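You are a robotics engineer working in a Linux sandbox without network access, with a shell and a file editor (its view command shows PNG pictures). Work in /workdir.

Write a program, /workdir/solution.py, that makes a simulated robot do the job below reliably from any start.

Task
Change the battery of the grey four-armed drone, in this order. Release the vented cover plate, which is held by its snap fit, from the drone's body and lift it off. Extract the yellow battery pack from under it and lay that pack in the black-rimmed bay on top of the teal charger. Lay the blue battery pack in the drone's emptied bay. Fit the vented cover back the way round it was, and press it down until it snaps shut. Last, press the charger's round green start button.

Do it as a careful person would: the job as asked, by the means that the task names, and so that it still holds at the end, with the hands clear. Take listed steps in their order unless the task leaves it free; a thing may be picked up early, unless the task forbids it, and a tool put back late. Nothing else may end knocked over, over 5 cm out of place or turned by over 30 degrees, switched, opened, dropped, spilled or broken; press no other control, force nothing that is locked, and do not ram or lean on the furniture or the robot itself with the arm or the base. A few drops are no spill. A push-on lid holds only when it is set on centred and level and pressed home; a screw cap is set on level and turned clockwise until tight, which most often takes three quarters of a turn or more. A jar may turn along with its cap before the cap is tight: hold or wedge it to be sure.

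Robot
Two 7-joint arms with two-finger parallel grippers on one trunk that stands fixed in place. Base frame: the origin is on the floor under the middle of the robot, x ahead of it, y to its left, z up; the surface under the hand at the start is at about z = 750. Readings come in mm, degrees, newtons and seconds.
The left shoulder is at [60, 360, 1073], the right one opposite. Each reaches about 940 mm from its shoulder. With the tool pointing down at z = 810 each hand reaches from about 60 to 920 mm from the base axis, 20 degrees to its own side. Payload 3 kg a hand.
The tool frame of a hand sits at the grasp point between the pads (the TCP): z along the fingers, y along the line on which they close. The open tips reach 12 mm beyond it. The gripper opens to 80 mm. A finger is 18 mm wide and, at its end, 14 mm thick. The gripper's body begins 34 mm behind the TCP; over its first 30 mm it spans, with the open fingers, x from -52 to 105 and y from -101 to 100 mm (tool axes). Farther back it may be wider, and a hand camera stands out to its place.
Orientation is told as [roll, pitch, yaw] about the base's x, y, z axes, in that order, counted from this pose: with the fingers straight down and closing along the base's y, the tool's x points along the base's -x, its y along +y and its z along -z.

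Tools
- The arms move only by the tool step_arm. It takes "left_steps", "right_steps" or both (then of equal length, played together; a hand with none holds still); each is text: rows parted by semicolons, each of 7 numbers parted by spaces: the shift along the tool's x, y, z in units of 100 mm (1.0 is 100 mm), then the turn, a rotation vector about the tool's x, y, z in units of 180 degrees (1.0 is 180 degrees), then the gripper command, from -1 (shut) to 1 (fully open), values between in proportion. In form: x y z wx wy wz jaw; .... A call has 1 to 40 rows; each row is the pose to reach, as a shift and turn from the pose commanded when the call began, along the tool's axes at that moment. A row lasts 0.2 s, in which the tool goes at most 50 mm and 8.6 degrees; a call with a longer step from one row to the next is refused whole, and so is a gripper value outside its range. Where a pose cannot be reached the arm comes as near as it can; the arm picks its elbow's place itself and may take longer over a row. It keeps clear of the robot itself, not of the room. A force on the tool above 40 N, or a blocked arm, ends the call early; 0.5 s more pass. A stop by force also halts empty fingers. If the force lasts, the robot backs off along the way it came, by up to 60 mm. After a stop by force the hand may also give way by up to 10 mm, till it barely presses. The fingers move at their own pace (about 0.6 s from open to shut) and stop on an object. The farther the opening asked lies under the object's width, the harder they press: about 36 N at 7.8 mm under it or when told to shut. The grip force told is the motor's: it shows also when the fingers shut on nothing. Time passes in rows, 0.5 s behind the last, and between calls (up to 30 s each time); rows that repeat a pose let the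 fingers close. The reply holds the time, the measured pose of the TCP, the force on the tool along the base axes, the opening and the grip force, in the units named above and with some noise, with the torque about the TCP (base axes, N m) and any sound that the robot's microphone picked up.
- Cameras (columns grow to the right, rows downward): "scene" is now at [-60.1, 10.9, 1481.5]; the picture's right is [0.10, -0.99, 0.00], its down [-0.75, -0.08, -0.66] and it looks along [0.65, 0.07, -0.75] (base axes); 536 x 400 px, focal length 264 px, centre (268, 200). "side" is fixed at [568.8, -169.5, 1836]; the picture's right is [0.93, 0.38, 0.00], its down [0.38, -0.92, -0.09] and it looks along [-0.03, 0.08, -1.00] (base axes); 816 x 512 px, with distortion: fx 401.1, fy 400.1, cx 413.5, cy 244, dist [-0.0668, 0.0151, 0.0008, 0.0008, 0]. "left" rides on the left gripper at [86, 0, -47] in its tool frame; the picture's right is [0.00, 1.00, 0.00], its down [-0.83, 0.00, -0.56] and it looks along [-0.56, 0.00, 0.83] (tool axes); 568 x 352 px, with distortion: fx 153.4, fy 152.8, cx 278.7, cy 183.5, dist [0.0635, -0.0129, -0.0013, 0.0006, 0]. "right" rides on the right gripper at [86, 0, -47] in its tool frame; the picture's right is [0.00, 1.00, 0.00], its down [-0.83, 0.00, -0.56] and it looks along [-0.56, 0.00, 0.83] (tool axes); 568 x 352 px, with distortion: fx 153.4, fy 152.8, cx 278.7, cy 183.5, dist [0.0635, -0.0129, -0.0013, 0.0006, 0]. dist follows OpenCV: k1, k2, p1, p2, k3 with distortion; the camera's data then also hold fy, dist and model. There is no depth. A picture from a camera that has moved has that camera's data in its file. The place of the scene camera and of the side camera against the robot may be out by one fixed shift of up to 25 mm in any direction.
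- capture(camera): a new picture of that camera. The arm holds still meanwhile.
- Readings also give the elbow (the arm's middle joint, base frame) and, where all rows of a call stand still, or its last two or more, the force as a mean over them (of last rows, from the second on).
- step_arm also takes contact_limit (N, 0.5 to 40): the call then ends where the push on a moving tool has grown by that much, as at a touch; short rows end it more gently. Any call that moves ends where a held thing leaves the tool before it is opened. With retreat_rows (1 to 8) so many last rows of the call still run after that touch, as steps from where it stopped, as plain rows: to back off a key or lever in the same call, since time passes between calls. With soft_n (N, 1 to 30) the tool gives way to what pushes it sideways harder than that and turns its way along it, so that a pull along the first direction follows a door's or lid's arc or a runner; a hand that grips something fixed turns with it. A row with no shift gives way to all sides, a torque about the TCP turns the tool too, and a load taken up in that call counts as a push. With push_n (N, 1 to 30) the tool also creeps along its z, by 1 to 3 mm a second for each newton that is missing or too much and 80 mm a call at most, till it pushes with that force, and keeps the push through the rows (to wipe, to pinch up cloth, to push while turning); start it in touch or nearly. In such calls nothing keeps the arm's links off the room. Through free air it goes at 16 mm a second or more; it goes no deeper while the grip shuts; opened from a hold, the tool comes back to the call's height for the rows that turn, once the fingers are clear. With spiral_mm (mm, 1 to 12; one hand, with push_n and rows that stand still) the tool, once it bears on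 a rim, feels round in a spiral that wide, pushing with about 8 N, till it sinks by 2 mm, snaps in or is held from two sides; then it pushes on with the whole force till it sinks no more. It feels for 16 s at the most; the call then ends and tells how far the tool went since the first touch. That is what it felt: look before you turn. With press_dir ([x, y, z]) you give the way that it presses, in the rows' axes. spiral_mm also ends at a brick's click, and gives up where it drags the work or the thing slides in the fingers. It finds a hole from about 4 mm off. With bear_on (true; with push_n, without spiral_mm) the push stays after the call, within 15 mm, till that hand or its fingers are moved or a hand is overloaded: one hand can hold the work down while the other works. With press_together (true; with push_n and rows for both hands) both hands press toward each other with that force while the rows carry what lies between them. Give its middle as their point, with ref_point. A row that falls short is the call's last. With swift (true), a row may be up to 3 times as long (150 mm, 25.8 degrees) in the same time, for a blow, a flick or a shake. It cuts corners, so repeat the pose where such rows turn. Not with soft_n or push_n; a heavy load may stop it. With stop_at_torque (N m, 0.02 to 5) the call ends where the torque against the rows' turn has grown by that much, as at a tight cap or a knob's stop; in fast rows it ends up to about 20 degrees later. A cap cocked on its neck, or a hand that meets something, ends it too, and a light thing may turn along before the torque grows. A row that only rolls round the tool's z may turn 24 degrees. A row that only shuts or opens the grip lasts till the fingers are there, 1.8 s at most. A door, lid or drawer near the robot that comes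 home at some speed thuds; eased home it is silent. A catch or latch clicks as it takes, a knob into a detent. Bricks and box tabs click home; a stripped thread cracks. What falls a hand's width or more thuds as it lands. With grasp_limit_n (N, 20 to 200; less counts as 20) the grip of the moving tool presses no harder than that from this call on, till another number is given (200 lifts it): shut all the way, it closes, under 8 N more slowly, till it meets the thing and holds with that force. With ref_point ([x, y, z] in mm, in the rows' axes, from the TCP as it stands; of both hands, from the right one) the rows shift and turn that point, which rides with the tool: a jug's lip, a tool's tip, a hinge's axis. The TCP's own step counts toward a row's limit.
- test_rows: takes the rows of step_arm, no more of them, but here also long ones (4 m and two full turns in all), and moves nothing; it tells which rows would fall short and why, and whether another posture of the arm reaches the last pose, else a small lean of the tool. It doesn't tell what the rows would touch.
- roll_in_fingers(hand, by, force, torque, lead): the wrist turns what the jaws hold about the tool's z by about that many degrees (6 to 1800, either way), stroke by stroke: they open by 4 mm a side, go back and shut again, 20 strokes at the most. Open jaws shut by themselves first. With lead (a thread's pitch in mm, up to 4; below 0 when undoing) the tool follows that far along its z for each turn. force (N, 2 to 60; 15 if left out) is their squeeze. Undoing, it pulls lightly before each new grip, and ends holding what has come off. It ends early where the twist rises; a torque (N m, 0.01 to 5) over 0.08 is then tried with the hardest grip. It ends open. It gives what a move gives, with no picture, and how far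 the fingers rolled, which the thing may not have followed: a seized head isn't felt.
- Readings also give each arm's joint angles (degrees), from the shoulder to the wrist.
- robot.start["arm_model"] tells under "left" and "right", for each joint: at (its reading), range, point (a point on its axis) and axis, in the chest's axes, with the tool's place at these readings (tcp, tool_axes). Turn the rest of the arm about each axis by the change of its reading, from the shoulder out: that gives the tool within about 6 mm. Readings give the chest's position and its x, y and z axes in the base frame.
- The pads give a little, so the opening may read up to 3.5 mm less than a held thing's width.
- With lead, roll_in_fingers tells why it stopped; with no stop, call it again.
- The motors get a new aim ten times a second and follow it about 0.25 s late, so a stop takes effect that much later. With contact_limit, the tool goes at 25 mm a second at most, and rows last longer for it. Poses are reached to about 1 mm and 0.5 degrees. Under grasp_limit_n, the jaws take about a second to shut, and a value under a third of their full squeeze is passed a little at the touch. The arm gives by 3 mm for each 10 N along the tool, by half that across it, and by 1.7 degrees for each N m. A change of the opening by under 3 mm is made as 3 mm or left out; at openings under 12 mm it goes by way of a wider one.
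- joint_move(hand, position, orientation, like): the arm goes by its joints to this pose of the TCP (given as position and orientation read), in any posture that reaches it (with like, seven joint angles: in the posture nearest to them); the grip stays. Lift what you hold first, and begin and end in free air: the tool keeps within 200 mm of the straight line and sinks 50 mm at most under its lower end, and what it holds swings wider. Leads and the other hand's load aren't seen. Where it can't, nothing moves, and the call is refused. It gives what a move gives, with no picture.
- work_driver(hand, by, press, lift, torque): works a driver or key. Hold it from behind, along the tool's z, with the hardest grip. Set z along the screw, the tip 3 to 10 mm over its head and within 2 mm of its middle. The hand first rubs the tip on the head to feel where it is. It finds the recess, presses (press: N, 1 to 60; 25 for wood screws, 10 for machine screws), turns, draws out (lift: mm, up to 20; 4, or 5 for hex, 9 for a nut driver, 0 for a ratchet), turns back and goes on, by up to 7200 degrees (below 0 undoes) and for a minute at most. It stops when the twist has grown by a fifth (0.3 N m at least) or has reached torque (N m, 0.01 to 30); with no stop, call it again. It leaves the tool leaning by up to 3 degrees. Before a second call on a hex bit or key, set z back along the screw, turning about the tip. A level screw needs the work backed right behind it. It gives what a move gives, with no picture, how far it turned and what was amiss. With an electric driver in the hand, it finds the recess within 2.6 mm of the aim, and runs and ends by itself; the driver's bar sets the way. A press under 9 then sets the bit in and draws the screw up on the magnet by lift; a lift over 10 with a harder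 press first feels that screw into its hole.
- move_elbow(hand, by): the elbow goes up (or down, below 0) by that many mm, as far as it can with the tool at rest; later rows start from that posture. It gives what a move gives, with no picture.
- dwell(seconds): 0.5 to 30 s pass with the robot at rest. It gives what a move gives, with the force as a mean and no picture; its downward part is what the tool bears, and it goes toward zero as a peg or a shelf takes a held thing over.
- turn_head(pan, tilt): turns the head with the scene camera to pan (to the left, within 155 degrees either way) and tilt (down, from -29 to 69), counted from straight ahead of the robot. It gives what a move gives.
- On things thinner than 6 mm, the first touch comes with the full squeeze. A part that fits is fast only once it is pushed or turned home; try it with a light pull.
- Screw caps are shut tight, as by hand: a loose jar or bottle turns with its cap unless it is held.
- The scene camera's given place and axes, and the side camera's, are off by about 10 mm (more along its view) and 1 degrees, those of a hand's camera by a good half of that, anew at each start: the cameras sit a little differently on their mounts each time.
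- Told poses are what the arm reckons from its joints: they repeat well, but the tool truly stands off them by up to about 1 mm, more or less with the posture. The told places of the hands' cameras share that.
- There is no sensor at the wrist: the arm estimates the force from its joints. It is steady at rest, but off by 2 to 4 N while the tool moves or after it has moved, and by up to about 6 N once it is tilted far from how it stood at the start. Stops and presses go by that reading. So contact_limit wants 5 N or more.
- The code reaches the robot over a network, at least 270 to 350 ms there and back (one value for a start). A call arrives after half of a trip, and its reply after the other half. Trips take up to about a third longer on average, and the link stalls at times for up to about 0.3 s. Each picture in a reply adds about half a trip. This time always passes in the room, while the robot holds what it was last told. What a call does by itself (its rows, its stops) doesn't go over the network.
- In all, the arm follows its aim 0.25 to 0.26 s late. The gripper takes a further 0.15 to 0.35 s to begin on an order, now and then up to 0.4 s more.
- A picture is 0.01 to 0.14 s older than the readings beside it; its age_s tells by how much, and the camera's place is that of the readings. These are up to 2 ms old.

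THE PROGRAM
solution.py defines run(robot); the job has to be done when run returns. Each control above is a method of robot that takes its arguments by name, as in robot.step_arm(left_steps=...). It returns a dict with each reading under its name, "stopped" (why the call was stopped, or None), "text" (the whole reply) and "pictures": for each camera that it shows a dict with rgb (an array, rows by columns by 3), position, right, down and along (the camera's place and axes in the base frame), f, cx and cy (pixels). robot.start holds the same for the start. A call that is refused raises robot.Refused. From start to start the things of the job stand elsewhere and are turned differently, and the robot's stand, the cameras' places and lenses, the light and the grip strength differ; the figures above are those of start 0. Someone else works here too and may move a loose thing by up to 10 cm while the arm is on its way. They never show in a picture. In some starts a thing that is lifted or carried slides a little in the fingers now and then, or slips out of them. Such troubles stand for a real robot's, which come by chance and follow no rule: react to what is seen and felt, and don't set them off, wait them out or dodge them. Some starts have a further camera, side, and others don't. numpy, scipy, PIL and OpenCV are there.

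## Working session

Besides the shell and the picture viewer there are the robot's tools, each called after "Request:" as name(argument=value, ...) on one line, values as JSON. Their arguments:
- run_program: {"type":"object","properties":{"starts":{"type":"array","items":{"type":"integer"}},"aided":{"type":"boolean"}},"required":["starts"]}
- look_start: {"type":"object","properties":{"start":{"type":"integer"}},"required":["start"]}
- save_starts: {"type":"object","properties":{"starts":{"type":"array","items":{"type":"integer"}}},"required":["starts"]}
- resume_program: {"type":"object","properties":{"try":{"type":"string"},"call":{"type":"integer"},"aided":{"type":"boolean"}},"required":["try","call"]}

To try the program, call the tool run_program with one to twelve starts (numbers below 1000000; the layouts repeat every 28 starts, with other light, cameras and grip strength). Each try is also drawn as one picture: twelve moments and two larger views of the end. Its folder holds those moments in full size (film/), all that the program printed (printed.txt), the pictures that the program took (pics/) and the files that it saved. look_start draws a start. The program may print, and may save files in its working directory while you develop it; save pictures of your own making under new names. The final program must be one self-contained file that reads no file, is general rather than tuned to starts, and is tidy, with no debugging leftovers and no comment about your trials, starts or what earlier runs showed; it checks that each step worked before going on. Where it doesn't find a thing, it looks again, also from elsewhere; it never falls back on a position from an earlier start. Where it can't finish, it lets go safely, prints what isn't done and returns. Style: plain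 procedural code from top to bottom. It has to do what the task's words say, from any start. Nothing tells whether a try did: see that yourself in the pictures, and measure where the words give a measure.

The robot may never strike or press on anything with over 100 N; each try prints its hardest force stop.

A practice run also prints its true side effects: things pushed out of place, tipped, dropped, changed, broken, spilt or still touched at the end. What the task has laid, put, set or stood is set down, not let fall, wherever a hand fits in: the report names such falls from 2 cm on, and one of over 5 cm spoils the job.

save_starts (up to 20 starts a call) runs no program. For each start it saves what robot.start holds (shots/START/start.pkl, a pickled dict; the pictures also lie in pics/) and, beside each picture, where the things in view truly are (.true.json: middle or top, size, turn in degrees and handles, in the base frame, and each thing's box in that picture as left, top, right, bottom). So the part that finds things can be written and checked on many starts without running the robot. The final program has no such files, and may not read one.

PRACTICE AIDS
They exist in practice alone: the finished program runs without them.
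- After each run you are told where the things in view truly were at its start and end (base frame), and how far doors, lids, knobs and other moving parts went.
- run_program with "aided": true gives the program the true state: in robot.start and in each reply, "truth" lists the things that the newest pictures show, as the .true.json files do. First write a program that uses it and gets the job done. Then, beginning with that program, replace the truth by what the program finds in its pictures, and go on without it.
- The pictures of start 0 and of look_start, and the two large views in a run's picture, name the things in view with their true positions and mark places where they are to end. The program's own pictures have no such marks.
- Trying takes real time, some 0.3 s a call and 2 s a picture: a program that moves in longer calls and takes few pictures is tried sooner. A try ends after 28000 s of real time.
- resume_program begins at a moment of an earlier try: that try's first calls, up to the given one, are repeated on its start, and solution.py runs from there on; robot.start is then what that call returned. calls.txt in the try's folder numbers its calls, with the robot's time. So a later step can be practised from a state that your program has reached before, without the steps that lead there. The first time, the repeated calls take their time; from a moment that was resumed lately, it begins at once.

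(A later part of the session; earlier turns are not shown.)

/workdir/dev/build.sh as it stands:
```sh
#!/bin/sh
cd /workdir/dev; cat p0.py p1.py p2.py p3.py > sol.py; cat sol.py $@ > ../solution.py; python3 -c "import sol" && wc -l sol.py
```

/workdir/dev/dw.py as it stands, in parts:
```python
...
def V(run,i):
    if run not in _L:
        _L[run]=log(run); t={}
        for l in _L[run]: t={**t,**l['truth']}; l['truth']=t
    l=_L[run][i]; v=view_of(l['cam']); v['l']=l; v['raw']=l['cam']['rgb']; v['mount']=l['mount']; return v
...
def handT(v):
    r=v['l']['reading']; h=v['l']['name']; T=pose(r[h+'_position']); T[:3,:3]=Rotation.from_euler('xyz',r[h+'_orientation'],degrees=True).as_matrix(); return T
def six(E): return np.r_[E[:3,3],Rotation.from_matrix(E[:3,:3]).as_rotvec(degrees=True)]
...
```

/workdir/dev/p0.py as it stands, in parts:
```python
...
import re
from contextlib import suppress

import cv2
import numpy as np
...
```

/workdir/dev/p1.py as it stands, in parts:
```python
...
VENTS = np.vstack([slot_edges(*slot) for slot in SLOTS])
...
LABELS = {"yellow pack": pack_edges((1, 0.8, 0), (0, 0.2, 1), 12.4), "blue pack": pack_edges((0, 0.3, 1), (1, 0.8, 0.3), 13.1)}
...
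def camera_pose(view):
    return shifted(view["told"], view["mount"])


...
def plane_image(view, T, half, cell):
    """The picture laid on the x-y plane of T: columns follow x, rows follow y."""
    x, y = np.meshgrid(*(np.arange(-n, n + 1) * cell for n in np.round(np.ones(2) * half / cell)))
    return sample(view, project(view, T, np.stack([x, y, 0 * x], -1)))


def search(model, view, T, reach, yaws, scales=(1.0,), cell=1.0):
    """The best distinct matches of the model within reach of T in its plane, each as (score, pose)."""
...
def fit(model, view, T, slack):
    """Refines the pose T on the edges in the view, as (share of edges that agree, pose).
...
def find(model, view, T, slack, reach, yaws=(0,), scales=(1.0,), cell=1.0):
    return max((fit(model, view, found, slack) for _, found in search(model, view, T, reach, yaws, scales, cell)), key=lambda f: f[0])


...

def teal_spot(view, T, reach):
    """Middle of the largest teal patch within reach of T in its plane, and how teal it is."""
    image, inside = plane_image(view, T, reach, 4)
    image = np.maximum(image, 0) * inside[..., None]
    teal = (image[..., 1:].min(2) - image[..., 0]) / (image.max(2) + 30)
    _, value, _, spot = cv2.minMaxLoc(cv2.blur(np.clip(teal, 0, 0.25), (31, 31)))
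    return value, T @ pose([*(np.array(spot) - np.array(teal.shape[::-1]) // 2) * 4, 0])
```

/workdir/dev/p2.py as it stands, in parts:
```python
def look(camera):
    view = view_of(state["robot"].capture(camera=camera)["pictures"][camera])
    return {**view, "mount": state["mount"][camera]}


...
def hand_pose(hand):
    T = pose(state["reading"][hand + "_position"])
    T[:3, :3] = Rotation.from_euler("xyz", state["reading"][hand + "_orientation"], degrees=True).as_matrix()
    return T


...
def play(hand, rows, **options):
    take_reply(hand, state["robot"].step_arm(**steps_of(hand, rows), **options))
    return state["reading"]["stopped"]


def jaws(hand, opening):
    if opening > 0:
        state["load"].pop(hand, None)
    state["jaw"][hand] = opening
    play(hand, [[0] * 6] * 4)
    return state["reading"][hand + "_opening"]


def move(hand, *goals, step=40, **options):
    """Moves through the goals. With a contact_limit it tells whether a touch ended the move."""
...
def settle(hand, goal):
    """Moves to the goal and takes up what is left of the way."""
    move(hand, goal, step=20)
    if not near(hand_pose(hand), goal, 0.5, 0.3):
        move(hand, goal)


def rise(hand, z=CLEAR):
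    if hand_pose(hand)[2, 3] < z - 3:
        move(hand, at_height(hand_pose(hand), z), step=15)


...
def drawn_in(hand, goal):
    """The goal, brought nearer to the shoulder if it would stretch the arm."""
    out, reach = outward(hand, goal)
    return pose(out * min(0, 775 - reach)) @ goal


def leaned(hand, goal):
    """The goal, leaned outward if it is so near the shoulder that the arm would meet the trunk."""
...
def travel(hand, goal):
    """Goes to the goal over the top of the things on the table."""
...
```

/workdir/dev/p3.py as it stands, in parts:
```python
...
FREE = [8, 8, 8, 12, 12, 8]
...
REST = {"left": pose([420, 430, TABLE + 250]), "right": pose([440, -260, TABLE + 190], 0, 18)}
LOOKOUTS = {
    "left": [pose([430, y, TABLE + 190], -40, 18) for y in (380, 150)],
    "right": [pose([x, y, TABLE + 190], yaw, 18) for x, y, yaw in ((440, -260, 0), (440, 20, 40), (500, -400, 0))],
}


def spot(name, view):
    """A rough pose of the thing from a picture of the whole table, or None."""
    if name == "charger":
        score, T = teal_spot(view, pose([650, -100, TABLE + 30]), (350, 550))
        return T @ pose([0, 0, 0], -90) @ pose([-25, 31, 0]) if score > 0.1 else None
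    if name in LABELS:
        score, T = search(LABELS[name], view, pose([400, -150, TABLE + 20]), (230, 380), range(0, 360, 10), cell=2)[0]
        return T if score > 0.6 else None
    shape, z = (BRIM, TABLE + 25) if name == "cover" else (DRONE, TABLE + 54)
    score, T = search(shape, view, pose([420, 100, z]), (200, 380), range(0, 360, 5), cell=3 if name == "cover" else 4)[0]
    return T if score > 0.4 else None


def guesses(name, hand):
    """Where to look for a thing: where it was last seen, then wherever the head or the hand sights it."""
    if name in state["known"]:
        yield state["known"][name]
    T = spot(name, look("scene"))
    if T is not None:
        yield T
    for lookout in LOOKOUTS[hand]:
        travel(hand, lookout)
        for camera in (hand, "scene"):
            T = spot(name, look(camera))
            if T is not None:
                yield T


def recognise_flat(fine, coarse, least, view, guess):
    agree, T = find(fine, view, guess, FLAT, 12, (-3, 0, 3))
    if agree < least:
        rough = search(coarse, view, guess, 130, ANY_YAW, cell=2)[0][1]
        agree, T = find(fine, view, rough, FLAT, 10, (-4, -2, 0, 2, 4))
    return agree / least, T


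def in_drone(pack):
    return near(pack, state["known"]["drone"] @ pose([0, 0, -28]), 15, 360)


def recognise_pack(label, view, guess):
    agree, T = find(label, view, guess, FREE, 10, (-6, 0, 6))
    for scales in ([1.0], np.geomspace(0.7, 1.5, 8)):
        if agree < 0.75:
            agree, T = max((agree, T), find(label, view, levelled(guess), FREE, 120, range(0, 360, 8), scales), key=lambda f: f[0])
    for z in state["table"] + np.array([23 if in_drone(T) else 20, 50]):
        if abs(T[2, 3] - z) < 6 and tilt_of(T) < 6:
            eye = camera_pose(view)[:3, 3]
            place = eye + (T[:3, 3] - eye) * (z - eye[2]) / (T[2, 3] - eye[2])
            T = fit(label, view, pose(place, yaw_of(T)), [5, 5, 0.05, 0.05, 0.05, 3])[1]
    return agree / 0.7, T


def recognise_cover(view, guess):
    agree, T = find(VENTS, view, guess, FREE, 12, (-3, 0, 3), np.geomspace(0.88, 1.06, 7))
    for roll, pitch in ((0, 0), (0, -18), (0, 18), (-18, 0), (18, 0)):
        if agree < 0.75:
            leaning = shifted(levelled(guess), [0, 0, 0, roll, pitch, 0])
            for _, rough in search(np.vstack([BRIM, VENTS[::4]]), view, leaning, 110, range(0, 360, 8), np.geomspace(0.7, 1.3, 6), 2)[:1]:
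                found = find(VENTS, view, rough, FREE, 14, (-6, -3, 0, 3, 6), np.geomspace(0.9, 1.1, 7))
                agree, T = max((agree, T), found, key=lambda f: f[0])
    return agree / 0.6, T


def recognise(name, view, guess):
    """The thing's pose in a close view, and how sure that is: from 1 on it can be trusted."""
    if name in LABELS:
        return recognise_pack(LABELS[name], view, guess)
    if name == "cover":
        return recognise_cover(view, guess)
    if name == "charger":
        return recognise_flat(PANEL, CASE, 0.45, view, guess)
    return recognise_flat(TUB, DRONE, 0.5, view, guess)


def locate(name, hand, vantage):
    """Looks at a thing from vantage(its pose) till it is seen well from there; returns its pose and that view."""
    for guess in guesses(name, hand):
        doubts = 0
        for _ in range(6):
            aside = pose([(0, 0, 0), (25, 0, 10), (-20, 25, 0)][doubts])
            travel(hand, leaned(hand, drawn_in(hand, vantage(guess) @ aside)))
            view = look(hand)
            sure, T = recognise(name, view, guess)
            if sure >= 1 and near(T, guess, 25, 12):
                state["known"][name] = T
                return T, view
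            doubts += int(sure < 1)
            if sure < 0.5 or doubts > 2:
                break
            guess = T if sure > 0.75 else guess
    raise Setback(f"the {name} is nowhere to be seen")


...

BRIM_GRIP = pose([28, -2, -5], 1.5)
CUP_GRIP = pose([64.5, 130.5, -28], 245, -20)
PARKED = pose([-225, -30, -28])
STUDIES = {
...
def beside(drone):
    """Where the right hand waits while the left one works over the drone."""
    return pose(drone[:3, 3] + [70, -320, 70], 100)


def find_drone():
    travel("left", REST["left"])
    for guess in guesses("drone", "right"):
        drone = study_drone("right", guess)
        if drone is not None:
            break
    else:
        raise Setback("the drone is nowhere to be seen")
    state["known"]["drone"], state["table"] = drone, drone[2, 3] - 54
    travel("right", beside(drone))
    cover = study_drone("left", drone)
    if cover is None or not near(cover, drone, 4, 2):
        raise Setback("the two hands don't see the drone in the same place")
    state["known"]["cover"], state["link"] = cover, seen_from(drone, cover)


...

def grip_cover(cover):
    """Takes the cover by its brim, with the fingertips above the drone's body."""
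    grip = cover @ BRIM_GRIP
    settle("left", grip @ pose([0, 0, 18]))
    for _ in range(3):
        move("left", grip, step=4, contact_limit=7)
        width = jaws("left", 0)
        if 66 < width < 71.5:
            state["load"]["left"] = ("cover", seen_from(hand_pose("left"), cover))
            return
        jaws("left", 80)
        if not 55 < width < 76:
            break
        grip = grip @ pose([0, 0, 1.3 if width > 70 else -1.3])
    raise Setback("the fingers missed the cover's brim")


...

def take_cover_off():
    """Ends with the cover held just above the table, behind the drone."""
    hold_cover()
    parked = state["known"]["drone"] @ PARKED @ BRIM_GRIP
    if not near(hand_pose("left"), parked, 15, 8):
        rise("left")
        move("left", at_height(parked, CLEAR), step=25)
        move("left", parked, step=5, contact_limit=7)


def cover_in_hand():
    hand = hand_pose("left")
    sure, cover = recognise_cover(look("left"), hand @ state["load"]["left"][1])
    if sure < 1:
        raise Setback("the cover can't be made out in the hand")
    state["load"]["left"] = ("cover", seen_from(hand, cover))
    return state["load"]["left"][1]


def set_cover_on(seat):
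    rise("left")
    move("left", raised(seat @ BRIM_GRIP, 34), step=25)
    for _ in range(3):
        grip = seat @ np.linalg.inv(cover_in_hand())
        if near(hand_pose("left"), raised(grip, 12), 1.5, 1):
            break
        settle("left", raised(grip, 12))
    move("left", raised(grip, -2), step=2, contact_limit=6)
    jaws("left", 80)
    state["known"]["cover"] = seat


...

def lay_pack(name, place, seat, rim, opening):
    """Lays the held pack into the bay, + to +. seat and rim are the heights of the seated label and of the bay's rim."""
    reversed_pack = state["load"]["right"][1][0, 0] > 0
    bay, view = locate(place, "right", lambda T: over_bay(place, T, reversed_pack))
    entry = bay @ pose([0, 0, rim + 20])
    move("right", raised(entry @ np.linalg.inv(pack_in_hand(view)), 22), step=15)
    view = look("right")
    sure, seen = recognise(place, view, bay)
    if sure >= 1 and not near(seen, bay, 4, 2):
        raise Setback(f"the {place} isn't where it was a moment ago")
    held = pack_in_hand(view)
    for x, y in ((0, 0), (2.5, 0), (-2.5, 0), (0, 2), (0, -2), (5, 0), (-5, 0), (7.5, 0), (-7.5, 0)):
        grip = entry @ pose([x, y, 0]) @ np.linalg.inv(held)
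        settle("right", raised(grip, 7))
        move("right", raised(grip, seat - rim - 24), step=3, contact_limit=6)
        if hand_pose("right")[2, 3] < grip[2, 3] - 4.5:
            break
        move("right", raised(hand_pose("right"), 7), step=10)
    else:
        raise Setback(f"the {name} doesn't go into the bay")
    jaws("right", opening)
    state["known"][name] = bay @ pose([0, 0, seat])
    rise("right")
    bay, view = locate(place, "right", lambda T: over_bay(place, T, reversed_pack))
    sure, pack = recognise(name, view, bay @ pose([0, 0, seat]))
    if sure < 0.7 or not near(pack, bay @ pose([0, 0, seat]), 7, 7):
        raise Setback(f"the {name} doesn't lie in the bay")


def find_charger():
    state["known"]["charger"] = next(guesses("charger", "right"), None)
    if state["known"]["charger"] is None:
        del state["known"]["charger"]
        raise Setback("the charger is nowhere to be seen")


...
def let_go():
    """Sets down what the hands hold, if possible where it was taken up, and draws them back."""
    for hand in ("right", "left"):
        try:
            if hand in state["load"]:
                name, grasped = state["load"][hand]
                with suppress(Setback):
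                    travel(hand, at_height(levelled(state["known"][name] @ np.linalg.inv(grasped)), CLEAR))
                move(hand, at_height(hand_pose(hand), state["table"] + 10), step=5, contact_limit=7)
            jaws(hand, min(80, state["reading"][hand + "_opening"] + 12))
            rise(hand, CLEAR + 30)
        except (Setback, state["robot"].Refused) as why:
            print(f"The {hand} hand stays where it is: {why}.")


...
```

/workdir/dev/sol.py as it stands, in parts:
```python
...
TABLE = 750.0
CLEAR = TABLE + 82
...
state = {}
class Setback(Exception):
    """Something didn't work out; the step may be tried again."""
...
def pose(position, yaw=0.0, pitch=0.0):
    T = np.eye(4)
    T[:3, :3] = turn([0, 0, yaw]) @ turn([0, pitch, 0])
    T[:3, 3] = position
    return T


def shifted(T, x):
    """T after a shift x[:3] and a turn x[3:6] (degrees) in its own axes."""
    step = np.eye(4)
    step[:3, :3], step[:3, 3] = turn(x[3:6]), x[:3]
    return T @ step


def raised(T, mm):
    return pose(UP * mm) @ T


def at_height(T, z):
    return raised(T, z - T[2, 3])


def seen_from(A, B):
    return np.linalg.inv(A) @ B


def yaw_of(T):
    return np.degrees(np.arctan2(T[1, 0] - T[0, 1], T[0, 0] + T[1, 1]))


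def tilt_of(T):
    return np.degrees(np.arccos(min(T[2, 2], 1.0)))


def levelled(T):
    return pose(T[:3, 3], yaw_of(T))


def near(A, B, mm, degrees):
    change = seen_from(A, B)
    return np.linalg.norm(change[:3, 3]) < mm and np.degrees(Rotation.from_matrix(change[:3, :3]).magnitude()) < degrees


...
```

```bash
cd /workdir/dev; python3 - <<'E'
p1=open('p1.py').read()
p1=p1.replace('''13.1)}
''','''13.1)}
HUES = {"yellow pack": ((0.5, 0.5, -1), 0.28), "blue pack": ((-1, 0, 1), 0.07)}
''')
p1=p1.replace('''def teal_spot(''','''def has_hue(name, view, T):
    """Whether the pack's colour shows on its label; glare may wash out most of it."""
    hue, least = HUES[name]
    image, _ = plane_image(view, T, (26, 13), 1)
    return np.percentile(image @ hue / (image.max(2) + 30), 90) > least


def teal_spot(''')
open('p1.py','w').write(p1)

p3=open('p3.py').read()
def swap(a,b,new):
    global p3
    i=p3.index(a); j=p3.index(b,i); p3=p3[:i]+new+p3[j:]
swap('LOOKOUTS = {','def spot','''LOOKOUTS = {
    "left": [pose([430, y, TABLE + 190], -40, 18) for y in (380, 150)],
    "right": [pose([x, y, TABLE + 190], *angles) for x, y, *angles in ((440, -260, 0, 18), (470, -500, 10, -5), (440, 20, 40, 18))],
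}


''')
p3=p3.replace('''        score, T = search(LABELS[name], view, pose([400, -150, TABLE + 20]), (230, 380), range(0, 360, 10), cell=2)[0]
        return T if score > 0.6 else None
''','''        matches = search(LABELS[name], view, pose([400, -100, TABLE + 20]), (250, 430), range(0, 360, 10), cell=2)
        return next((T for score, T in matches if score > 0.5 and has_hue(name, view, T)), None)
''')
swap('    for lookout in LOOKOUTS','def recognise_flat','''    for lookout in LOOKOUTS[hand]:
        if not reached(hand, lookout):
            continue
        for camera in (hand, "scene"):
            T = spot(name, look(camera))
            if T is not None:
                yield T


''')
swap('def recognise_pack','def recognise_cover','''def recognise_pack(name, view, guess):
    """The label tells its distance poorly, so a level pack is put at the nearest height at which it can rest."""
    label, agree, T = LABELS[name], 0, guess
    for start, *scope in ((guess, 10, (-6, 0, 6)), (levelled(guess), 120, range(0, 360, 8)),
                          (levelled(guess), 120, range(0, 360, 8), np.geomspace(0.7, 1.5, 8))):
        if agree < 0.75:
            share, found = find(label, view, start, FREE, *scope)
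            if share > agree and has_hue(name, view, found):
                agree, T = share, found
    z = min(state["table"] + np.array([23 if in_drone(T) else 20, 50]), key=lambda z: abs(T[2, 3] - z))
    if abs(T[2, 3] - z) < 15 and tilt_of(T) < 10:
        eye = camera_pose(view)[:3, 3]
        place = eye + (T[:3, 3] - eye) * (z - eye[2]) / (T[2, 3] - eye[2])
        T = fit(label, view, pose(place, yaw_of(T)), [5, 5, 0.05, 0.05, 0.05, 3])[1]
    return agree / 0.68, T


''')
p3=p3.replace('recognise_pack(LABELS[name], view, guess)','recognise_pack(name, view, guess)')
p3=p3.replace('''return near(pack, state["known"]["drone"] @ pose([0, 0, -28]), 15, 360)''','''return np.hypot(*seen_from(state["known"]["drone"], pack)[:2, 3]) < 20''')
p3=p3.replace('''            travel(hand, leaned(hand, drawn_in(hand, vantage(guess) @ aside)))
''','''            if not reached(hand, leaned(hand, drawn_in(hand, vantage(guess) @ aside))):
                break
''')
p3=p3.replace('BRIM_GRIP = pose([28, -2, -5], 1.5)','BRIM_GRIP = pose([28, -2, -5.4], 1.5)').replace('PARKED = pose([-225, -30, -28])','PARKED = pose([-222, -32, 8])')
p3=p3.replace('''    travel("left", REST["left"])
    for guess in guesses("drone"''','''    for guess in guesses("drone"''')
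p3=p3.replace('''def find_charger():
''','''def find_charger():
    travel("left", REST["left"])
''')
p3=p3.replace('''def find_drone():
''','''def find_drone():
    travel("left", REST["left"])
''')
swap('def grip_cover','def take_cover_off','''def pinch_brim(grip):
    """Shuts the fingers on the cover's brim and tells the width they hold."""
    settle("left", grip @ pose([0, 0, 14]))
    move("left", grip, step=4, contact_limit=7)
    if not 55 < jaws("left", 0) < 76:
        raise Setback("the fingers missed the cover's brim")
    return opening("left")


def pull_cover(grip):
    """Eases the pinched cover upward, and tells whether it has popped and come clear of the body."""
    for _ in range(8):
        if state["latched"] and opening("left") > 67.8:
            play("left", [[0, 0, -0.014, 0, 0, 0]] * 2)
    if state["latched"] or opening("left") < 67.5:
        return False
    move("left", raised(grip, 11), step=3)
    caught = move("left", hand_pose("left") @ pose([0, 5, 0]), step=1.5, contact_limit=7)
    return not caught and not state["latched"] and opening("left") > 66


def release_cover(cover):
    """The right hand holds the drone by one of its arms while the left one pulls the cover off.

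    Too deep a grip pinches the body as well; too shallow a one slides up the dome, and the fingers close in."""
    cup, grip = state["known"]["drone"] @ CUP_GRIP, cover @ BRIM_GRIP
    jaws("right", 56)
    travel("right", cup @ pose([0, 0, 60]))
    try:
        for _ in range(6):
            if pinch_brim(grip) > 68.3:
                if state["jaw"]["right"] > 0:
                    move("right", cup, step=10, contact_limit=10)
                    if not 25 < jaws("right", 0) < 40:
                        raise Setback("the fingers missed the drone's arm")
                if pull_cover(grip):
                    state["load"]["left"] = ("cover", np.linalg.inv(BRIM_GRIP))
                    return
                move("left", raised(grip, 2), step=2, contact_limit=7)
            grip = raised(grip, 0.7 if opening("left") > 68.8 else -0.9)
            jaws("left", 80)
        raise Setback("the cover didn't come loose")
    finally:
        if "left" not in state["load"]:
            jaws("left", 80)
        jaws("right", 56)
        move("right", hand_pose("right") @ pose([0, 0, 70]), beside(state["known"]["drone"]))


def hold_cover():
    jaws("left", 80)
    cover, _ = locate("cover", "left", over_cover)
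    if state["latched"]:
        cover = levelled(cover)
        state["known"]["drone"] = cover @ np.linalg.inv(state["link"])
    if near(cover, state["known"]["drone"] @ state["link"], 8, 8):
        return release_cover(cover)
    for depth in (0.5, 2, 3.5):
        if 67 < pinch_brim(cover @ BRIM_GRIP @ pose([0, 0, -depth])) < 72:
            state["load"]["left"] = ("cover", seen_from(hand_pose("left"), cover))
            return
        jaws("left", 80)
    raise Setback("the fingers get no hold on the cover")


''')
swap('def take_cover_off','def set_cover_on','''def take_cover_off():
    """Ends with the cover held low over the table, behind the drone."""
    if "left" not in state["load"]:
        hold_cover()
    parked = state["known"]["drone"] @ PARKED @ BRIM_GRIP
    if not near(hand_pose("left"), parked, 15, 8):
        rise("left")
        move("left", at_height(parked, CLEAR), parked, step=25)


def cover_in_hand():
    """The cover's pose in the hand, as seen now or else as last known; it may have pivoted between the pads."""
    view, hand, held = look("left"), hand_pose("left"), state["load"]["left"][1]
    for roll, pitch in ((0, 0), (0, 6), (0, -6), (10, 0), (-10, 0), (0, 12), (0, -12), (0, 18), (0, -18), (0, -26), (18, 0), (-18, 0)):
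        guess = shifted(hand, [0, 0, 0, roll, pitch, 0]) @ held
        agree, cover = find(VENTS, view, guess, FREE, 12, (-3, 0, 3), np.geomspace(0.88, 1.06, 7))
        if agree > 0.7:
            state["load"]["left"] = ("cover", seen_from(hand, cover))
            break
    return state["load"]["left"][1]


''')
p3=p3.replace('''state["reading"][hand + "_opening"] + 12''','opening(hand) + 12')
p3=p3.replace('def lay_pack(name, place, seat, rim, opening):','def lay_pack(name, place, seat, rim, spread):').replace('jaws("right", opening)','jaws("right", spread)')
open('p3.py','w').write(p3)

p2=open('p2.py').read()
p2=p2.replace('''def jaws(hand, opening):
    if opening > 0:
        state["load"].pop(hand, None)
    state["jaw"][hand] = opening
    play(hand, [[0] * 6] * 4)
    return state["reading"][hand + "_opening"]
''','''def opening(hand):
    return state["reading"][hand + "_opening"]


def jaws(hand, width):
    if width > 0:
        state["load"].pop(hand, None)
    state["jaw"][hand] = width
    play(hand, [[0] * 6] * 4)
    return opening(hand)
''')
p2=p2.rstrip('\n')+'''


def reached(hand, goal):
    """Travels to the goal and tells whether the arm got there; only a lost load counts as a setback."""
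    laden = hand in state["load"]
    try:
        travel(hand, goal)
    except Setback:
        if laden and hand not in state["load"]:
            raise
        return False
    return True

'''
open('p2.py','w').write(p2)
E
./build.sh dbg.py; cat > t9.py <<'E'
from dw import *
import time,sol
for i in (32,34,36,38):
    v=V('025_start0',i); H=handT(v); state.update(load={'left':('cover',np.linalg.inv(BRIM_GRIP))},reading=v['l']['reading']); sol.look=lambda c:v
    t=time.time(); G=sol.cover_in_hand(); x=v['l']['truth']['vented cover']; print(six(G),x['tilt'],time.time()-t)
E
python3 t9.py
```

```text
991 sol.py
[-23.96   0.56  10.85   2.75  10.11  -2.3 ] 11 2.272376775741577
[-27.94   2.73   5.4    0.     0.    -1.5 ] 19 13.189504861831665
[-26.43  -9.09   1.52  14.4    8.58  -4.3 ] 17 4.805081367492676
[-27.56  -3.05   2.53  14.46   5.69  -4.43] 16 1.2856152057647705
```

```bash
cd /workdir/dev; python3 - <<'E'
p3=open('p3.py').read()
i=p3.index('    for roll, pitch in ((0, 0), (0, 6)'); j=p3.index('\n',i)
p3=p3[:i]+'    for roll, pitch in sorted(product((0, 12, -12), (0, 7, -7, 14, -14, -22)), key=np.linalg.norm):'+p3[j:]
open('p3.py','w').write(p3)
p0=open('p0.py').read().replace('from contextlib import suppress\n','from contextlib import suppress\nfrom itertools import product\n'); open('p0.py','w').write(p0)
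E
./build.sh dbg.py
```

```text
992 sol.py
```

Request:
run_program(starts=[3,0,13,14,15,17], aided=true)

```text
start 3: the program ran to its end; ended at 312 s after 194 calls; force stops 0; side effects: none; picture: runs/026_start3/film.png
truly, at the start (base frame, mm): drone frame middle [365.0, 187.0, 780.0], turned -90.0 degrees; yellow battery pack middle [365.0, 169.0, 790.0], turned -90.0 degrees; charger bay top [812.0, -344.0, 780.0], turned -90.0 degrees; blue battery pack middle [232.0, -300.0, 760.0], turned 2.0 degrees; drone battery bay top [365.0, 169.0, 753.0], turned -102.0 degrees; charger start button middle [746.0, -420.0, 782.0], slid to -0.0 (shut 0.0, open 2.0); right alt key middle [567.0, 98.0, 755.0], slid to -0.0 (shut 0.0, open 1.0); comma key middle [584.0, 122.0, 756.0], slid to -0.0 (shut 0.0, open 1.0); dot key middle [585.0, 104.0, 756.0], slid to -0.0 (shut 0.0, open 1.0); letter m key middle [584.0, 140.0, 756.0], slid to -0.0 (shut 0.0, open 1.0); menu key middle [568.0, 73.0, 755.0], slid to -0.0 (shut 0.0, open 1.0); space key middle [565.0, 167.0, 755.0], slid to -0.0 (shut 0.0, open 1.0); slash key middle [586.0, 85.0, 756.0], slid to -0.0 (shut 0.0, open 1.0); letter n key middle [583.0, 159.0, 756.0], slid to -0.0 (shut 0.0, open 1.0); letter l key middle [603.0, 113.0, 757.0], slid to -0.0 (shut 0.0, open 1.0); letter k key middle [602.0, 132.0, 757.0], slid to -0.0 (shut 0.0, open 1.0)
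truly, at the end (base frame, mm): drone frame middle [367.0, 193.0, 780.0], turned -77.0 degrees; yellow battery pack middle [812.0, -343.0, 790.0], turned -90.0 degrees; charger bay top [812.0, -344.0, 780.0], turned -90.0 degrees; blue battery pack middle [236.0, -301.0, 760.0], turned 1.0 degrees; drone battery bay top [371.0, 176.0, 753.0], turned -90.0 degrees; charger start button middle [746.0, -420.0, 782.0], slid to -0.0 (shut 0.0, open 2.0); vented cover middle [381.0, 261.0, 784.0], turned -99.0 degrees; left alt key middle [562.0, 236.0, 755.0], slid to -0.0 (shut 0.0, open 1.0); function key middle [561.0, 262.0, 755.0], slid to -0.0 (shut 0.0, open 1.0); space key middle [565.0, 167.0, 755.0], slid to -0.0 (shut 0.0, open 1.0); letter x key middle [580.0, 233.0, 756.0], slid to -0.0 (shut 0.0, open 1.0); letter c key middle [581.0, 214.0, 756.0], slid to -0.0 (shut 0.0, open 1.0); letter v key middle [582.0, 196.0, 756.0], slid to -0.0 (shut 0.0, open 1.0); letter b key middle [582.0, 177.0, 756.0], slid to -0.0 (shut 0.0, open 1.0); letter n key middle [583.0, 159.0, 756.0], slid to -0.0 (shut 0.0, open 1.0); letter d key middle [598.0, 224.0, 757.0], slid to -0.0 (shut 0.0, open 1.0)
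truly, parts that move: charger start button slides from 0 (shut) to 2 (open) mm: -0 at the start, -0 to -0 on the way, -0 at the end; right alt key slides from 0 (shut) to 1 (open) mm: -0 at the start, -0 to -0 on the way, -0 at the end; comma key slides from 0 (shut) to 1 (open) mm: -0 at the start, -0 to -0 on the way, -0 at the end; dot key slides from 0 (shut) to 1 (open) mm: -0 at the start, -0 to -0 on the way, -0 at the end; letter m key slides from 0 (shut) to 1 (open) mm: -0 at the start, -0 to -0 on the way, -0 at the end; menu key slides from 0 (shut) to 1 (open) mm: -0 at the start, -0 to -0 on the way, -0 at the end; space key slides from 0 (shut) to 1 (open) mm: -0 at the start, -0 to -0 on the way, -0 at the end; slash key slides from 0 (shut) to 1 (open) mm: -0 at the start, -0 to -0 on the way, -0 at the end
Trying to release the cover and lift it off: the cover slipped out of the fingers.
Trying to release the cover and lift it off: the fingers get no hold on the cover.
Trying to release the cover and lift it off: the fingers get no hold on the cover.
Trying to release the cover and lift it off: the fingers get no hold on the cover.
Trying to lay the blue pack in the drone: the right arm finds no way there.
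Trying to lay the blue pack in the drone: the right arm finds no way there.
Trying to lay the blue pack in the drone: the right arm finds no way there.
Trying to lay the blue pack in the drone: the right arm finds no way there.
Trying to lay the blue pack in the drone: the right arm finds no way there.
The right hand stays where it is: the right arm can't reach that far.
Not done: lay the blue pack in the drone; snap the cover back on; press the start button; draw the hand back.

start 0: the program ran to its end; ended at 269 s after 172 calls; force stops 0; side effects: none; picture: runs/026_start0/film.png
truly, at the start (base frame, mm): drone frame middle [415.0, 187.0, 780.0], turned -90.0 degrees; yellow battery pack middle [415.0, 169.0, 790.0], turned -90.0 degrees; charger bay top [862.0, -344.0, 780.0], turned -90.0 degrees; blue battery pack middle [359.0, -134.0, 760.0], turned 113.0 degrees; drone battery bay top [415.0, 169.0, 753.0], turned -102.0 degrees; charger start button middle [796.0, -420.0, 782.0], slid to -0.0 (shut 0.0, open 2.0); vented cover middle [419.0, 170.0, 796.0], turned -90.0 degrees; space key middle [615.0, 167.0, 755.0], slid to -0.0 (shut 0.0, open 1.0); left alt key middle [612.0, 236.0, 755.0], slid to -0.0 (shut 0.0, open 1.0); letter v key middle [632.0, 196.0, 756.0], slid to -0.0 (shut 0.0, open 1.0); letter b key middle [632.0, 177.0, 756.0], slid to -0.0 (shut 0.0, open 1.0); letter c key middle [631.0, 214.0, 756.0], slid to -0.0 (shut 0.0, open 1.0); letter n key middle [633.0, 159.0, 756.0], slid to -0.0 (shut 0.0, open 1.0); letter x key middle [630.0, 233.0, 756.0], slid to -0.0 (shut 0.0, open 1.0); function key middle [611.0, 262.0, 755.0], slid to -0.0 (shut 0.0, open 1.0); letter m key middle [634.0, 140.0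, 756.0], slid to -0.0 (shut 0.0, open 1.0)
truly, at the end (base frame, mm): drone frame middle [412.0, 187.0, 780.0], turned -89.0 degrees; yellow battery pack middle [862.0, -344.0, 790.0], turned -91.0 degrees; charger bay top [862.0, -344.0, 780.0], turned -90.0 degrees; blue battery pack middle [412.0, 168.0, 763.0], turned -101.0 degrees; charger start button middle [796.0, -420.0, 782.0], slid to -0.0 (shut 0.0, open 2.0); brushless motor middle [548.0, -332.0, 762.0], turned -70.0 degrees; brushless motor middle [562.0, -381.0, 762.0], turned -25.0 degrees; brushless motor middle [599.0, -334.0, 762.0], turned 60.0 degrees; brushless motor middle [581.0, -426.0, 762.0], turned -170.0 degrees; orange propeller middle [555.0, -475.0, 753.0], turned -62.0 degrees; steel parts dish middle [688.0, -400.0, 771.0], turned -90.0 degrees; insulating tape middle [682.0, -225.0, 759.0], turned -90.0 degrees; printed socket block middle [448.0, 515.0, 767.0], turned -90.0 degrees; spare drone shell middle [472.0, 489.0, 765.0], turned -90.0 degrees; red printed clip middle [480.0, 485.0, 763.0], turned -90.0 degrees; grey printed clip middle [464.0, 503.0, 762.0], turned -90.0 degrees
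truly, parts that move: charger start button slides from 0 (shut) to 2 (open) mm: -0 at the start, -0 to 1.2 on the way, -0 at the end; space key slides from 0 (shut) to 1 (open) mm: -0 at the start, -0 to -0 on the way, -0 at the end; left alt key slides from 0 (shut) to 1 (open) mm: -0 at the start, -0 to -0 on the way, -0 at the end; letter v key slides from 0 (shut) to 1 (open) mm: -0 at the start, -0 to -0 on the way, -0 at the end; letter b key slides from 0 (shut) to 1 (open) mm: -0 at the start, -0 to -0 on the way, -0 at the end; letter c key slides from 0 (shut) to 1 (open) mm: -0 at the start, -0 to -0 on the way, -0 at the end; letter n key slides from 0 (shut) to 1 (open) mm: -0 at the start, -0 to -0 on the way, -0 at the end; letter x key slides from 0 (shut) to 1 (open) mm: -0 at the start, -0 to -0 on the way, -0 at the end
The battery is changed and the charger started.

start 13: the program ran to its end; ended at 305 s after 182 calls; force stops 0; side effects: none; picture: runs/026_start13/film.png
truly, at the start (base frame, mm): drone frame middle [365.0, 137.0, 780.0], turned -90.0 degrees; yellow battery pack middle [365.0, 119.0, 790.0], turned -90.0 degrees; charger bay top [812.0, -394.0, 780.0], turned -90.0 degrees; blue battery pack middle [368.0, -227.0, 760.0], turned 112.0 degrees; drone battery bay top [365.0, 119.0, 753.0], turned -102.0 degrees; charger start button middle [746.0, -470.0, 782.0], slid to -0.0 (shut 0.0, open 2.0); vented cover middle [369.0, 121.0, 796.0], turned -90.0 degrees; right alt key middle [567.0, 48.0, 755.0], slid to -0.0 (shut 0.0, open 1.0); space key middle [565.0, 117.0, 755.0], slid to -0.0 (shut 0.0, open 1.0); comma key middle [584.0, 72.0, 756.0], slid to -0.0 (shut 0.0, open 1.0); letter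 m key middle [584.0, 91.0, 756.0], slid to -0.0 (shut 0.0, open 1.0); menu key middle [568.0, 23.0, 755.0], slid to -0.0 (shut 0.0, open 1.0); dot key middle [585.0, 54.0, 756.0], slid to -0.0 (shut 0.0, open 1.0); letter n key middle [583.0, 109.0, 756.0], slid to -0.0 (shut 0.0, open 1.0); slash key middle [586.0, 35.0, 756.0], slid to -0.0 (shut 0.0, open 1.0); letter b key middle [582.0, 127.0, 756.0], slid to -0.0 (shut 0.0, open 1.0)
truly, at the end (base frame, mm): drone frame middle [363.0, 137.0, 780.0], turned -90.0 degrees; yellow battery pack middle [812.0, -393.0, 790.0], turned -90.0 degrees; charger bay top [812.0, -394.0, 780.0], turned -90.0 degrees; blue battery pack middle [363.0, 119.0, 763.0], turned -103.0 degrees; charger start button middle [746.0, -470.0, 782.0], slid to -0.0 (shut 0.0, open 2.0); brushless motor middle [498.0, -382.0, 762.0], turned -70.0 degrees; brushless motor middle [512.0, -431.0, 762.0], turned -25.0 degrees; brushless motor middle [549.0, -384.0, 762.0], turned 60.0 degrees; brushless motor middle [531.0, -476.0, 762.0], turned -170.0 degrees; orange propeller middle [505.0, -525.0, 753.0], turned -62.0 degrees; steel parts dish middle [638.0, -450.0, 771.0], turned -90.0 degrees; insulating tape middle [632.0, -275.0, 759.0], turned -90.0 degrees; printed socket block middle [398.0, 465.0, 767.0], turned -90.0 degrees; red printed clip middle [430.0, 435.0, 763.0], turned -90.0 degrees; spare drone shell middle [421.0, 440.0, 765.0], turned -90.0 degrees; grey printed clip middle [414.0, 453.0, 762.0], turned -90.0 degrees
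truly, parts that move: charger start button slides from 0 (shut) to 2 (open) mm: -0 at the start, -0 to 1.6 on the way, -0 at the end; right alt key slides from 0 (shut) to 1 (open) mm: -0 at the start, -0 to -0 on the way, -0 at the end; space key slides from 0 (shut) to 1 (open) mm: -0 at the start, -0 to -0 on the way, -0 at the end; comma key slides from 0 (shut) to 1 (open) mm: -0 at the start, -0 to -0 on the way, -0 at the end; letter m key slides from 0 (shut) to 1 (open) mm: -0 at the start, -0 to -0 on the way, -0 at the end; menu key slides from 0 (shut) to 1 (open) mm: -0 at the start, -0 to -0 on the way, -0 at the end; dot key slides from 0 (shut) to 1 (open) mm: -0 at the start, -0 to -0 on the way, -0 at the end; letter n key slides from 0 (shut) to 1 (open) mm: -0 at the start, -0 to -0 on the way, -0 at the end
Trying to lay the blue pack in the drone: the right arm can't reach that far.
The battery is changed and the charger started.

start 14: the program ran to its end; ended at 279 s after 174 calls; force stops 0; side effects: none; picture: runs/026_start14/film.png
truly, at the start (base frame, mm): drone frame middle [415.0, 137.0, 780.0], turned -90.0 degrees; yellow battery pack middle [415.0, 119.0, 790.0], turned -90.0 degrees; charger bay top [862.0, -394.0, 780.0], turned -90.0 degrees; blue battery pack middle [408.0, -334.0, 760.0], turned -150.0 degrees; drone battery bay top [415.0, 119.0, 753.0], turned -102.0 degrees; charger start button middle [796.0, -470.0, 782.0], slid to -0.0 (shut 0.0, open 2.0); desktop computer middle [873.0, 37.0, 1091.0], turned -88.0 degrees; computer power button middle [835.0, -29.0, 897.0], slid to -0.0 (shut 0.0, open 2.0); lid middle [779.0, 293.0, 848.0], turned -115.0 degrees; six key middle [686.0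, 134.0, 759.0], slid to -0.0 (shut 0.0, open 1.0); seven key middle [687.0, 115.0, 759.0], slid to -0.0 (shut 0.0, open 1.0); letter y key middle [668.0, 124.0, 758.0], slid to -0.0 (shut 0.0, open 1.0); letter t key middle [668.0, 142.0, 758.0], slid to -0.0 (shut 0.0, open 1.0); letter u key middle [669.0, 106.0, 758.0], slid to -0.0 (shut 0.0, open 1.0); f five key middle [707.0, 133.0, 760.0], slid to -0.0 (shut 0.0, open 1.0); five key middle [685.0, 152.0, 759.0], slid to -0.0 (shut 0.0, open 1.0)
truly, at the end (base frame, mm): drone frame middle [414.0, 136.0, 780.0], turned -89.0 degrees; yellow battery pack middle [862.0, -394.0, 790.0], turned -90.0 degrees; charger bay top [862.0, -394.0, 780.0], turned -90.0 degrees; blue battery pack middle [415.0, 117.0, 763.0], turned -101.0 degrees; drone battery bay top [414.0, 119.0, 753.0], turned -101.0 degrees; charger start button middle [796.0, -470.0, 782.0], slid to -0.0 (shut 0.0, open 2.0); brushless motor middle [548.0, -382.0, 762.0], turned -70.0 degrees; brushless motor middle [562.0, -431.0, 762.0], turned -25.0 degrees; brushless motor middle [599.0, -384.0, 762.0], turned 60.0 degrees; brushless motor middle [581.0, -476.0, 762.0], turned -170.0 degrees; orange propeller middle [555.0, -525.0, 753.0], turned -62.0 degrees; steel parts dish middle [688.0, -450.0, 771.0], turned -90.0 degrees; insulating tape middle [682.0, -275.0, 759.0], turned -90.0 degrees; printed socket block middle [448.0, 465.0, 767.0], turned -90.0 degrees; red printed clip middle [480.0, 435.0, 763.0], turned -90.0 degrees; spare drone shell middle [472.0, 439.0, 765.0], turned -90.0 degrees
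truly, parts that move: charger start button slides from 0 (shut) to 2 (open) mm: -0 at the start, -0 to 1.4 on the way, -0 at the end; computer power button slides from 0 (shut) to 2 (open) mm: -0 at the start, -0 to -0 on the way, -0 at the end; six key slides from 0 (shut) to 1 (open) mm: -0 at the start, -0 to -0 on the way, -0 at the end; seven key slides from 0 (shut) to 1 (open) mm: -0 at the start, -0 to -0 on the way, -0 at the end; letter y key slides from 0 (shut) to 1 (open) mm: -0 at the start, -0 to -0 on the way, -0 at the end; letter t key slides from 0 (shut) to 1 (open) mm: -0 at the start, -0 to -0 on the way, -0 at the end; letter u key slides from 0 (shut) to 1 (open) mm: -0 at the start, -0 to -0 on the way, -0 at the end; f five key slides from 0 (shut) to 1 (open) mm: -0 at the start, -0 to -0 on the way, -0 at the end
Trying to lay the blue pack in the drone: the blue pack slipped out of the fingers.
The battery is changed and the charger started.

start 15: the program ran to its end; ended at 260 s after 161 calls; force stops 0; side effects: none; picture: runs/026_start15/film.png
truly, at the start (base frame, mm): drone frame middle [365.0, 187.0, 780.0], turned -90.0 degrees; yellow battery pack middle [365.0, 169.0, 790.0], turned -90.0 degrees; charger bay top [812.0, -344.0, 780.0], turned -90.0 degrees; blue battery pack middle [353.0, -269.0, 760.0], turned 89.0 degrees; charger start button middle [746.0, -420.0, 782.0], slid to -0.0 (shut 0.0, open 2.0); computer power button middle [785.0, 21.0, 897.0], slid to -0.0 (shut 0.0, open 2.0); earbud case lid middle [755.0, 60.0, 815.0], turned to -0.0 degrees (shut 0.0, open 110.0); nine key middle [638.0, 129.0, 759.0], slid to -0.0 (shut 0.0, open 1.0); f eight key middle [659.0, 128.0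, 760.0], slid to -0.0 (shut 0.0, open 1.0); earbud case middle [755.0, 38.0, 815.0], turned -88.0 degrees; f seven key middle [659.0, 146.0, 760.0], slid to -0.0 (shut 0.0, open 1.0); eight key middle [637.0, 147.0, 759.0], slid to -0.0 (shut 0.0, open 1.0); zero key middle [639.0, 110.0, 759.0], slid to -0.0 (shut 0.0, open 1.0); letter i key middle [620.0, 137.0, 758.0], slid to -0.0 (shut 0.0, open 1.0); letter o key middle [620.0, 119.0, 758.0], slid to -0.0 (shut 0.0, open 1.0); f nine key middle [660.0, 102.0, 760.0], slid to -0.0 (shut 0.0, open 1.0)
truly, at the end (base frame, mm): drone frame middle [365.0, 187.0, 780.0], turned -90.0 degrees; yellow battery pack middle [812.0, -345.0, 790.0], turned -90.0 degrees; charger bay top [812.0, -344.0, 780.0], turned -90.0 degrees; blue battery pack middle [365.0, 171.0, 763.0], turned -103.0 degrees; charger start button middle [746.0, -420.0, 782.0], slid to -0.0 (shut 0.0, open 2.0); brushless motor middle [498.0, -332.0, 762.0], turned -70.0 degrees; brushless motor middle [512.0, -381.0, 762.0], turned -25.0 degrees; brushless motor middle [549.0, -334.0, 762.0], turned 60.0 degrees; brushless motor middle [531.0, -426.0, 762.0], turned -170.0 degrees; orange propeller middle [505.0, -475.0, 753.0], turned -62.0 degrees; steel parts dish middle [638.0, -400.0, 771.0], turned -90.0 degrees; insulating tape middle [632.0, -225.0, 759.0], turned -90.0 degrees; red printed clip middle [430.0, 485.0, 763.0], turned -90.0 degrees; spare drone shell middle [422.0, 489.0, 765.0], turned -90.0 degrees; grey printed clip middle [414.0, 503.0, 762.0], turned -90.0 degrees; printed socket block middle [398.0, 515.0, 767.0], turned -90.0 degrees
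truly, parts that move: charger start button slides from 0 (shut) to 2 (open) mm: -0 at the start, -0 to 1.5 on the way, -0 at the end; computer power button slides from 0 (shut) to 2 (open) mm: -0 at the start, -0 to -0 on the way, -0 at the end; earbud case lid turns from 0 (shut) to 110 (open) degrees: -0 at the start, -0 to -0 on the way, -0 at the end; nine key slides from 0 (shut) to 1 (open) mm: -0 at the start, -0 to -0 on the way, -0 at the end; f eight key slides from 0 (shut) to 1 (open) mm: -0 at the start, -0 to -0 on the way, -0 at the end; f seven key slides from 0 (shut) to 1 (open) mm: -0 at the start, -0 to -0 on the way, -0 at the end; eight key slides from 0 (shut) to 1 (open) mm: -0 at the start, -0 to -0 on the way, -0 at the end; zero key slides from 0 (shut) to 1 (open) mm: -0 at the start, -0 to -0 on the way, -0 at the end
The battery is changed and the charger started.

start 17: the program ran to its end; ended at 257 s after 169 calls; force stops 0; side effects: none; picture: runs/026_start17/film.png
truly, at the start (base frame, mm): drone frame middle [365.0, 187.0, 780.0], turned -90.0 degrees; yellow battery pack middle [365.0, 169.0, 790.0], turned -90.0 degrees; charger bay top [812.0, -344.0, 780.0], turned -90.0 degrees; blue battery pack middle [293.0, -195.0, 760.0], turned -27.0 degrees; drone battery bay top [365.0, 169.0, 753.0], turned -102.0 degrees; charger start button middle [746.0, -420.0, 782.0], slid to -0.0 (shut 0.0, open 2.0); menu key middle [568.0, 73.0, 755.0], slid to -0.0 (shut 0.0, open 1.0); right alt key middle [567.0, 98.0, 755.0], slid to -0.0 (shut 0.0, open 1.0); right control key middle [569.0, 48.0, 755.0], slid to -0.0 (shut 0.0, open 1.0); slash key middle [586.0, 85.0, 756.0], slid to -0.0 (shut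 0.0, open 1.0); dot key middle [585.0, 104.0, 756.0], slid to -0.0 (shut 0.0, open 1.0); right shift key middle [587.0, 55.0, 756.0], slid to -0.0 (shut 0.0, open 1.0); comma key middle [584.0, 122.0, 756.0], slid to -0.0 (shut 0.0, open 1.0); semicolon key middle [603.0, 95.0, 757.0], slid to -0.0 (shut 0.0, open 1.0); quote key middle [604.0, 77.0, 757.0], slid to -0.0 (shut 0.0, open 1.0); left arrow key middle [570.0, 18.0, 755.0], slid to -0.0 (shut 0.0, open 1.0)
truly, at the end (base frame, mm): drone frame middle [365.0, 187.0, 780.0], turned -90.0 degrees; yellow battery pack middle [811.0, -344.0, 790.0], turned -90.0 degrees; charger bay top [812.0, -344.0, 780.0], turned -90.0 degrees; blue battery pack middle [334.0, -113.0, 760.0], turned -22.0 degrees; drone battery bay top [365.0, 170.0, 753.0], turned -102.0 degrees; charger start button middle [746.0, -420.0, 782.0], slid to -0.0 (shut 0.0, open 2.0); vented cover middle [369.0, 171.0, 797.0], turned -91.0 degrees; space key middle [565.0, 167.0, 755.0], slid to -0.0 (shut 0.0, open 1.0); right alt key middle [567.0, 98.0, 755.0], slid to -0.0 (shut 0.0, open 1.0); menu key middle [568.0, 73.0, 755.0], slid to -0.0 (shut 0.0, open 1.0); left alt key middle [562.0, 236.0, 755.0], slid to -0.0 (shut 0.0, open 1.0); letter n key middle [583.0, 159.0, 756.0], slid to -0.0 (shut 0.0, open 1.0); letter m key middle [584.0, 140.0, 756.0], slid to -0.0 (shut 0.0, open 1.0); letter b key middle [582.0, 177.0, 756.0], slid to -0.0 (shut 0.0, open 1.0); comma key middle [584.0, 122.0, 756.0], slid to -0.0 (shut 0.0, open 1.0); letter v key middle [582.0, 196.0, 756.0], slid to -0.0 (shut 0.0, open 1.0)
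truly, parts that move: charger start button slides from 0 (shut) to 2 (open) mm: -0 at the start, -0 to -0 on the way, -0 at the end; menu key slides from 0 (shut) to 1 (open) mm: -0 at the start, -0 to -0 on the way, -0 at the end; right alt key slides from 0 (shut) to 1 (open) mm: -0 at the start, -0 to -0 on the way, -0 at the end; right control key slides from 0 (shut) to 1 (open) mm: -0 at the start, -0 to -0 on the way, -0 at the end; slash key slides from 0 (shut) to 1 (open) mm: -0 at the start, -0 to -0 on the way, -0 at the end; dot key slides from 0 (shut) to 1 (open) mm: -0 at the start, -0 to -0 on the way, -0 at the end; right shift key slides from 0 (shut) to 1 (open) mm: -0 at the start, -0 to -0 on the way, -0 at the end; comma key slides from 0 (shut) to 1 (open) mm: -0 at the start, -0 to -0 on the way, -0 at the end
Trying to lay the yellow pack in the charger: the yellow pack slipped out of the fingers.
Trying to lay the yellow pack in the charger: the yellow pack slipped out of the fingers.
Trying to lay the blue pack in the drone: the blue pack slipped out of the fingers.
Trying to lay the blue pack in the drone: the right arm finds no way there.
Trying to lay the blue pack in the drone: the right arm finds no way there.
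Trying to lay the blue pack in the drone: the right arm finds no way there.
Trying to lay the blue pack in the drone: the right arm finds no way there.
Not done: lay the blue pack in the drone; snap the cover back on; press the start button; draw the hand back.
```

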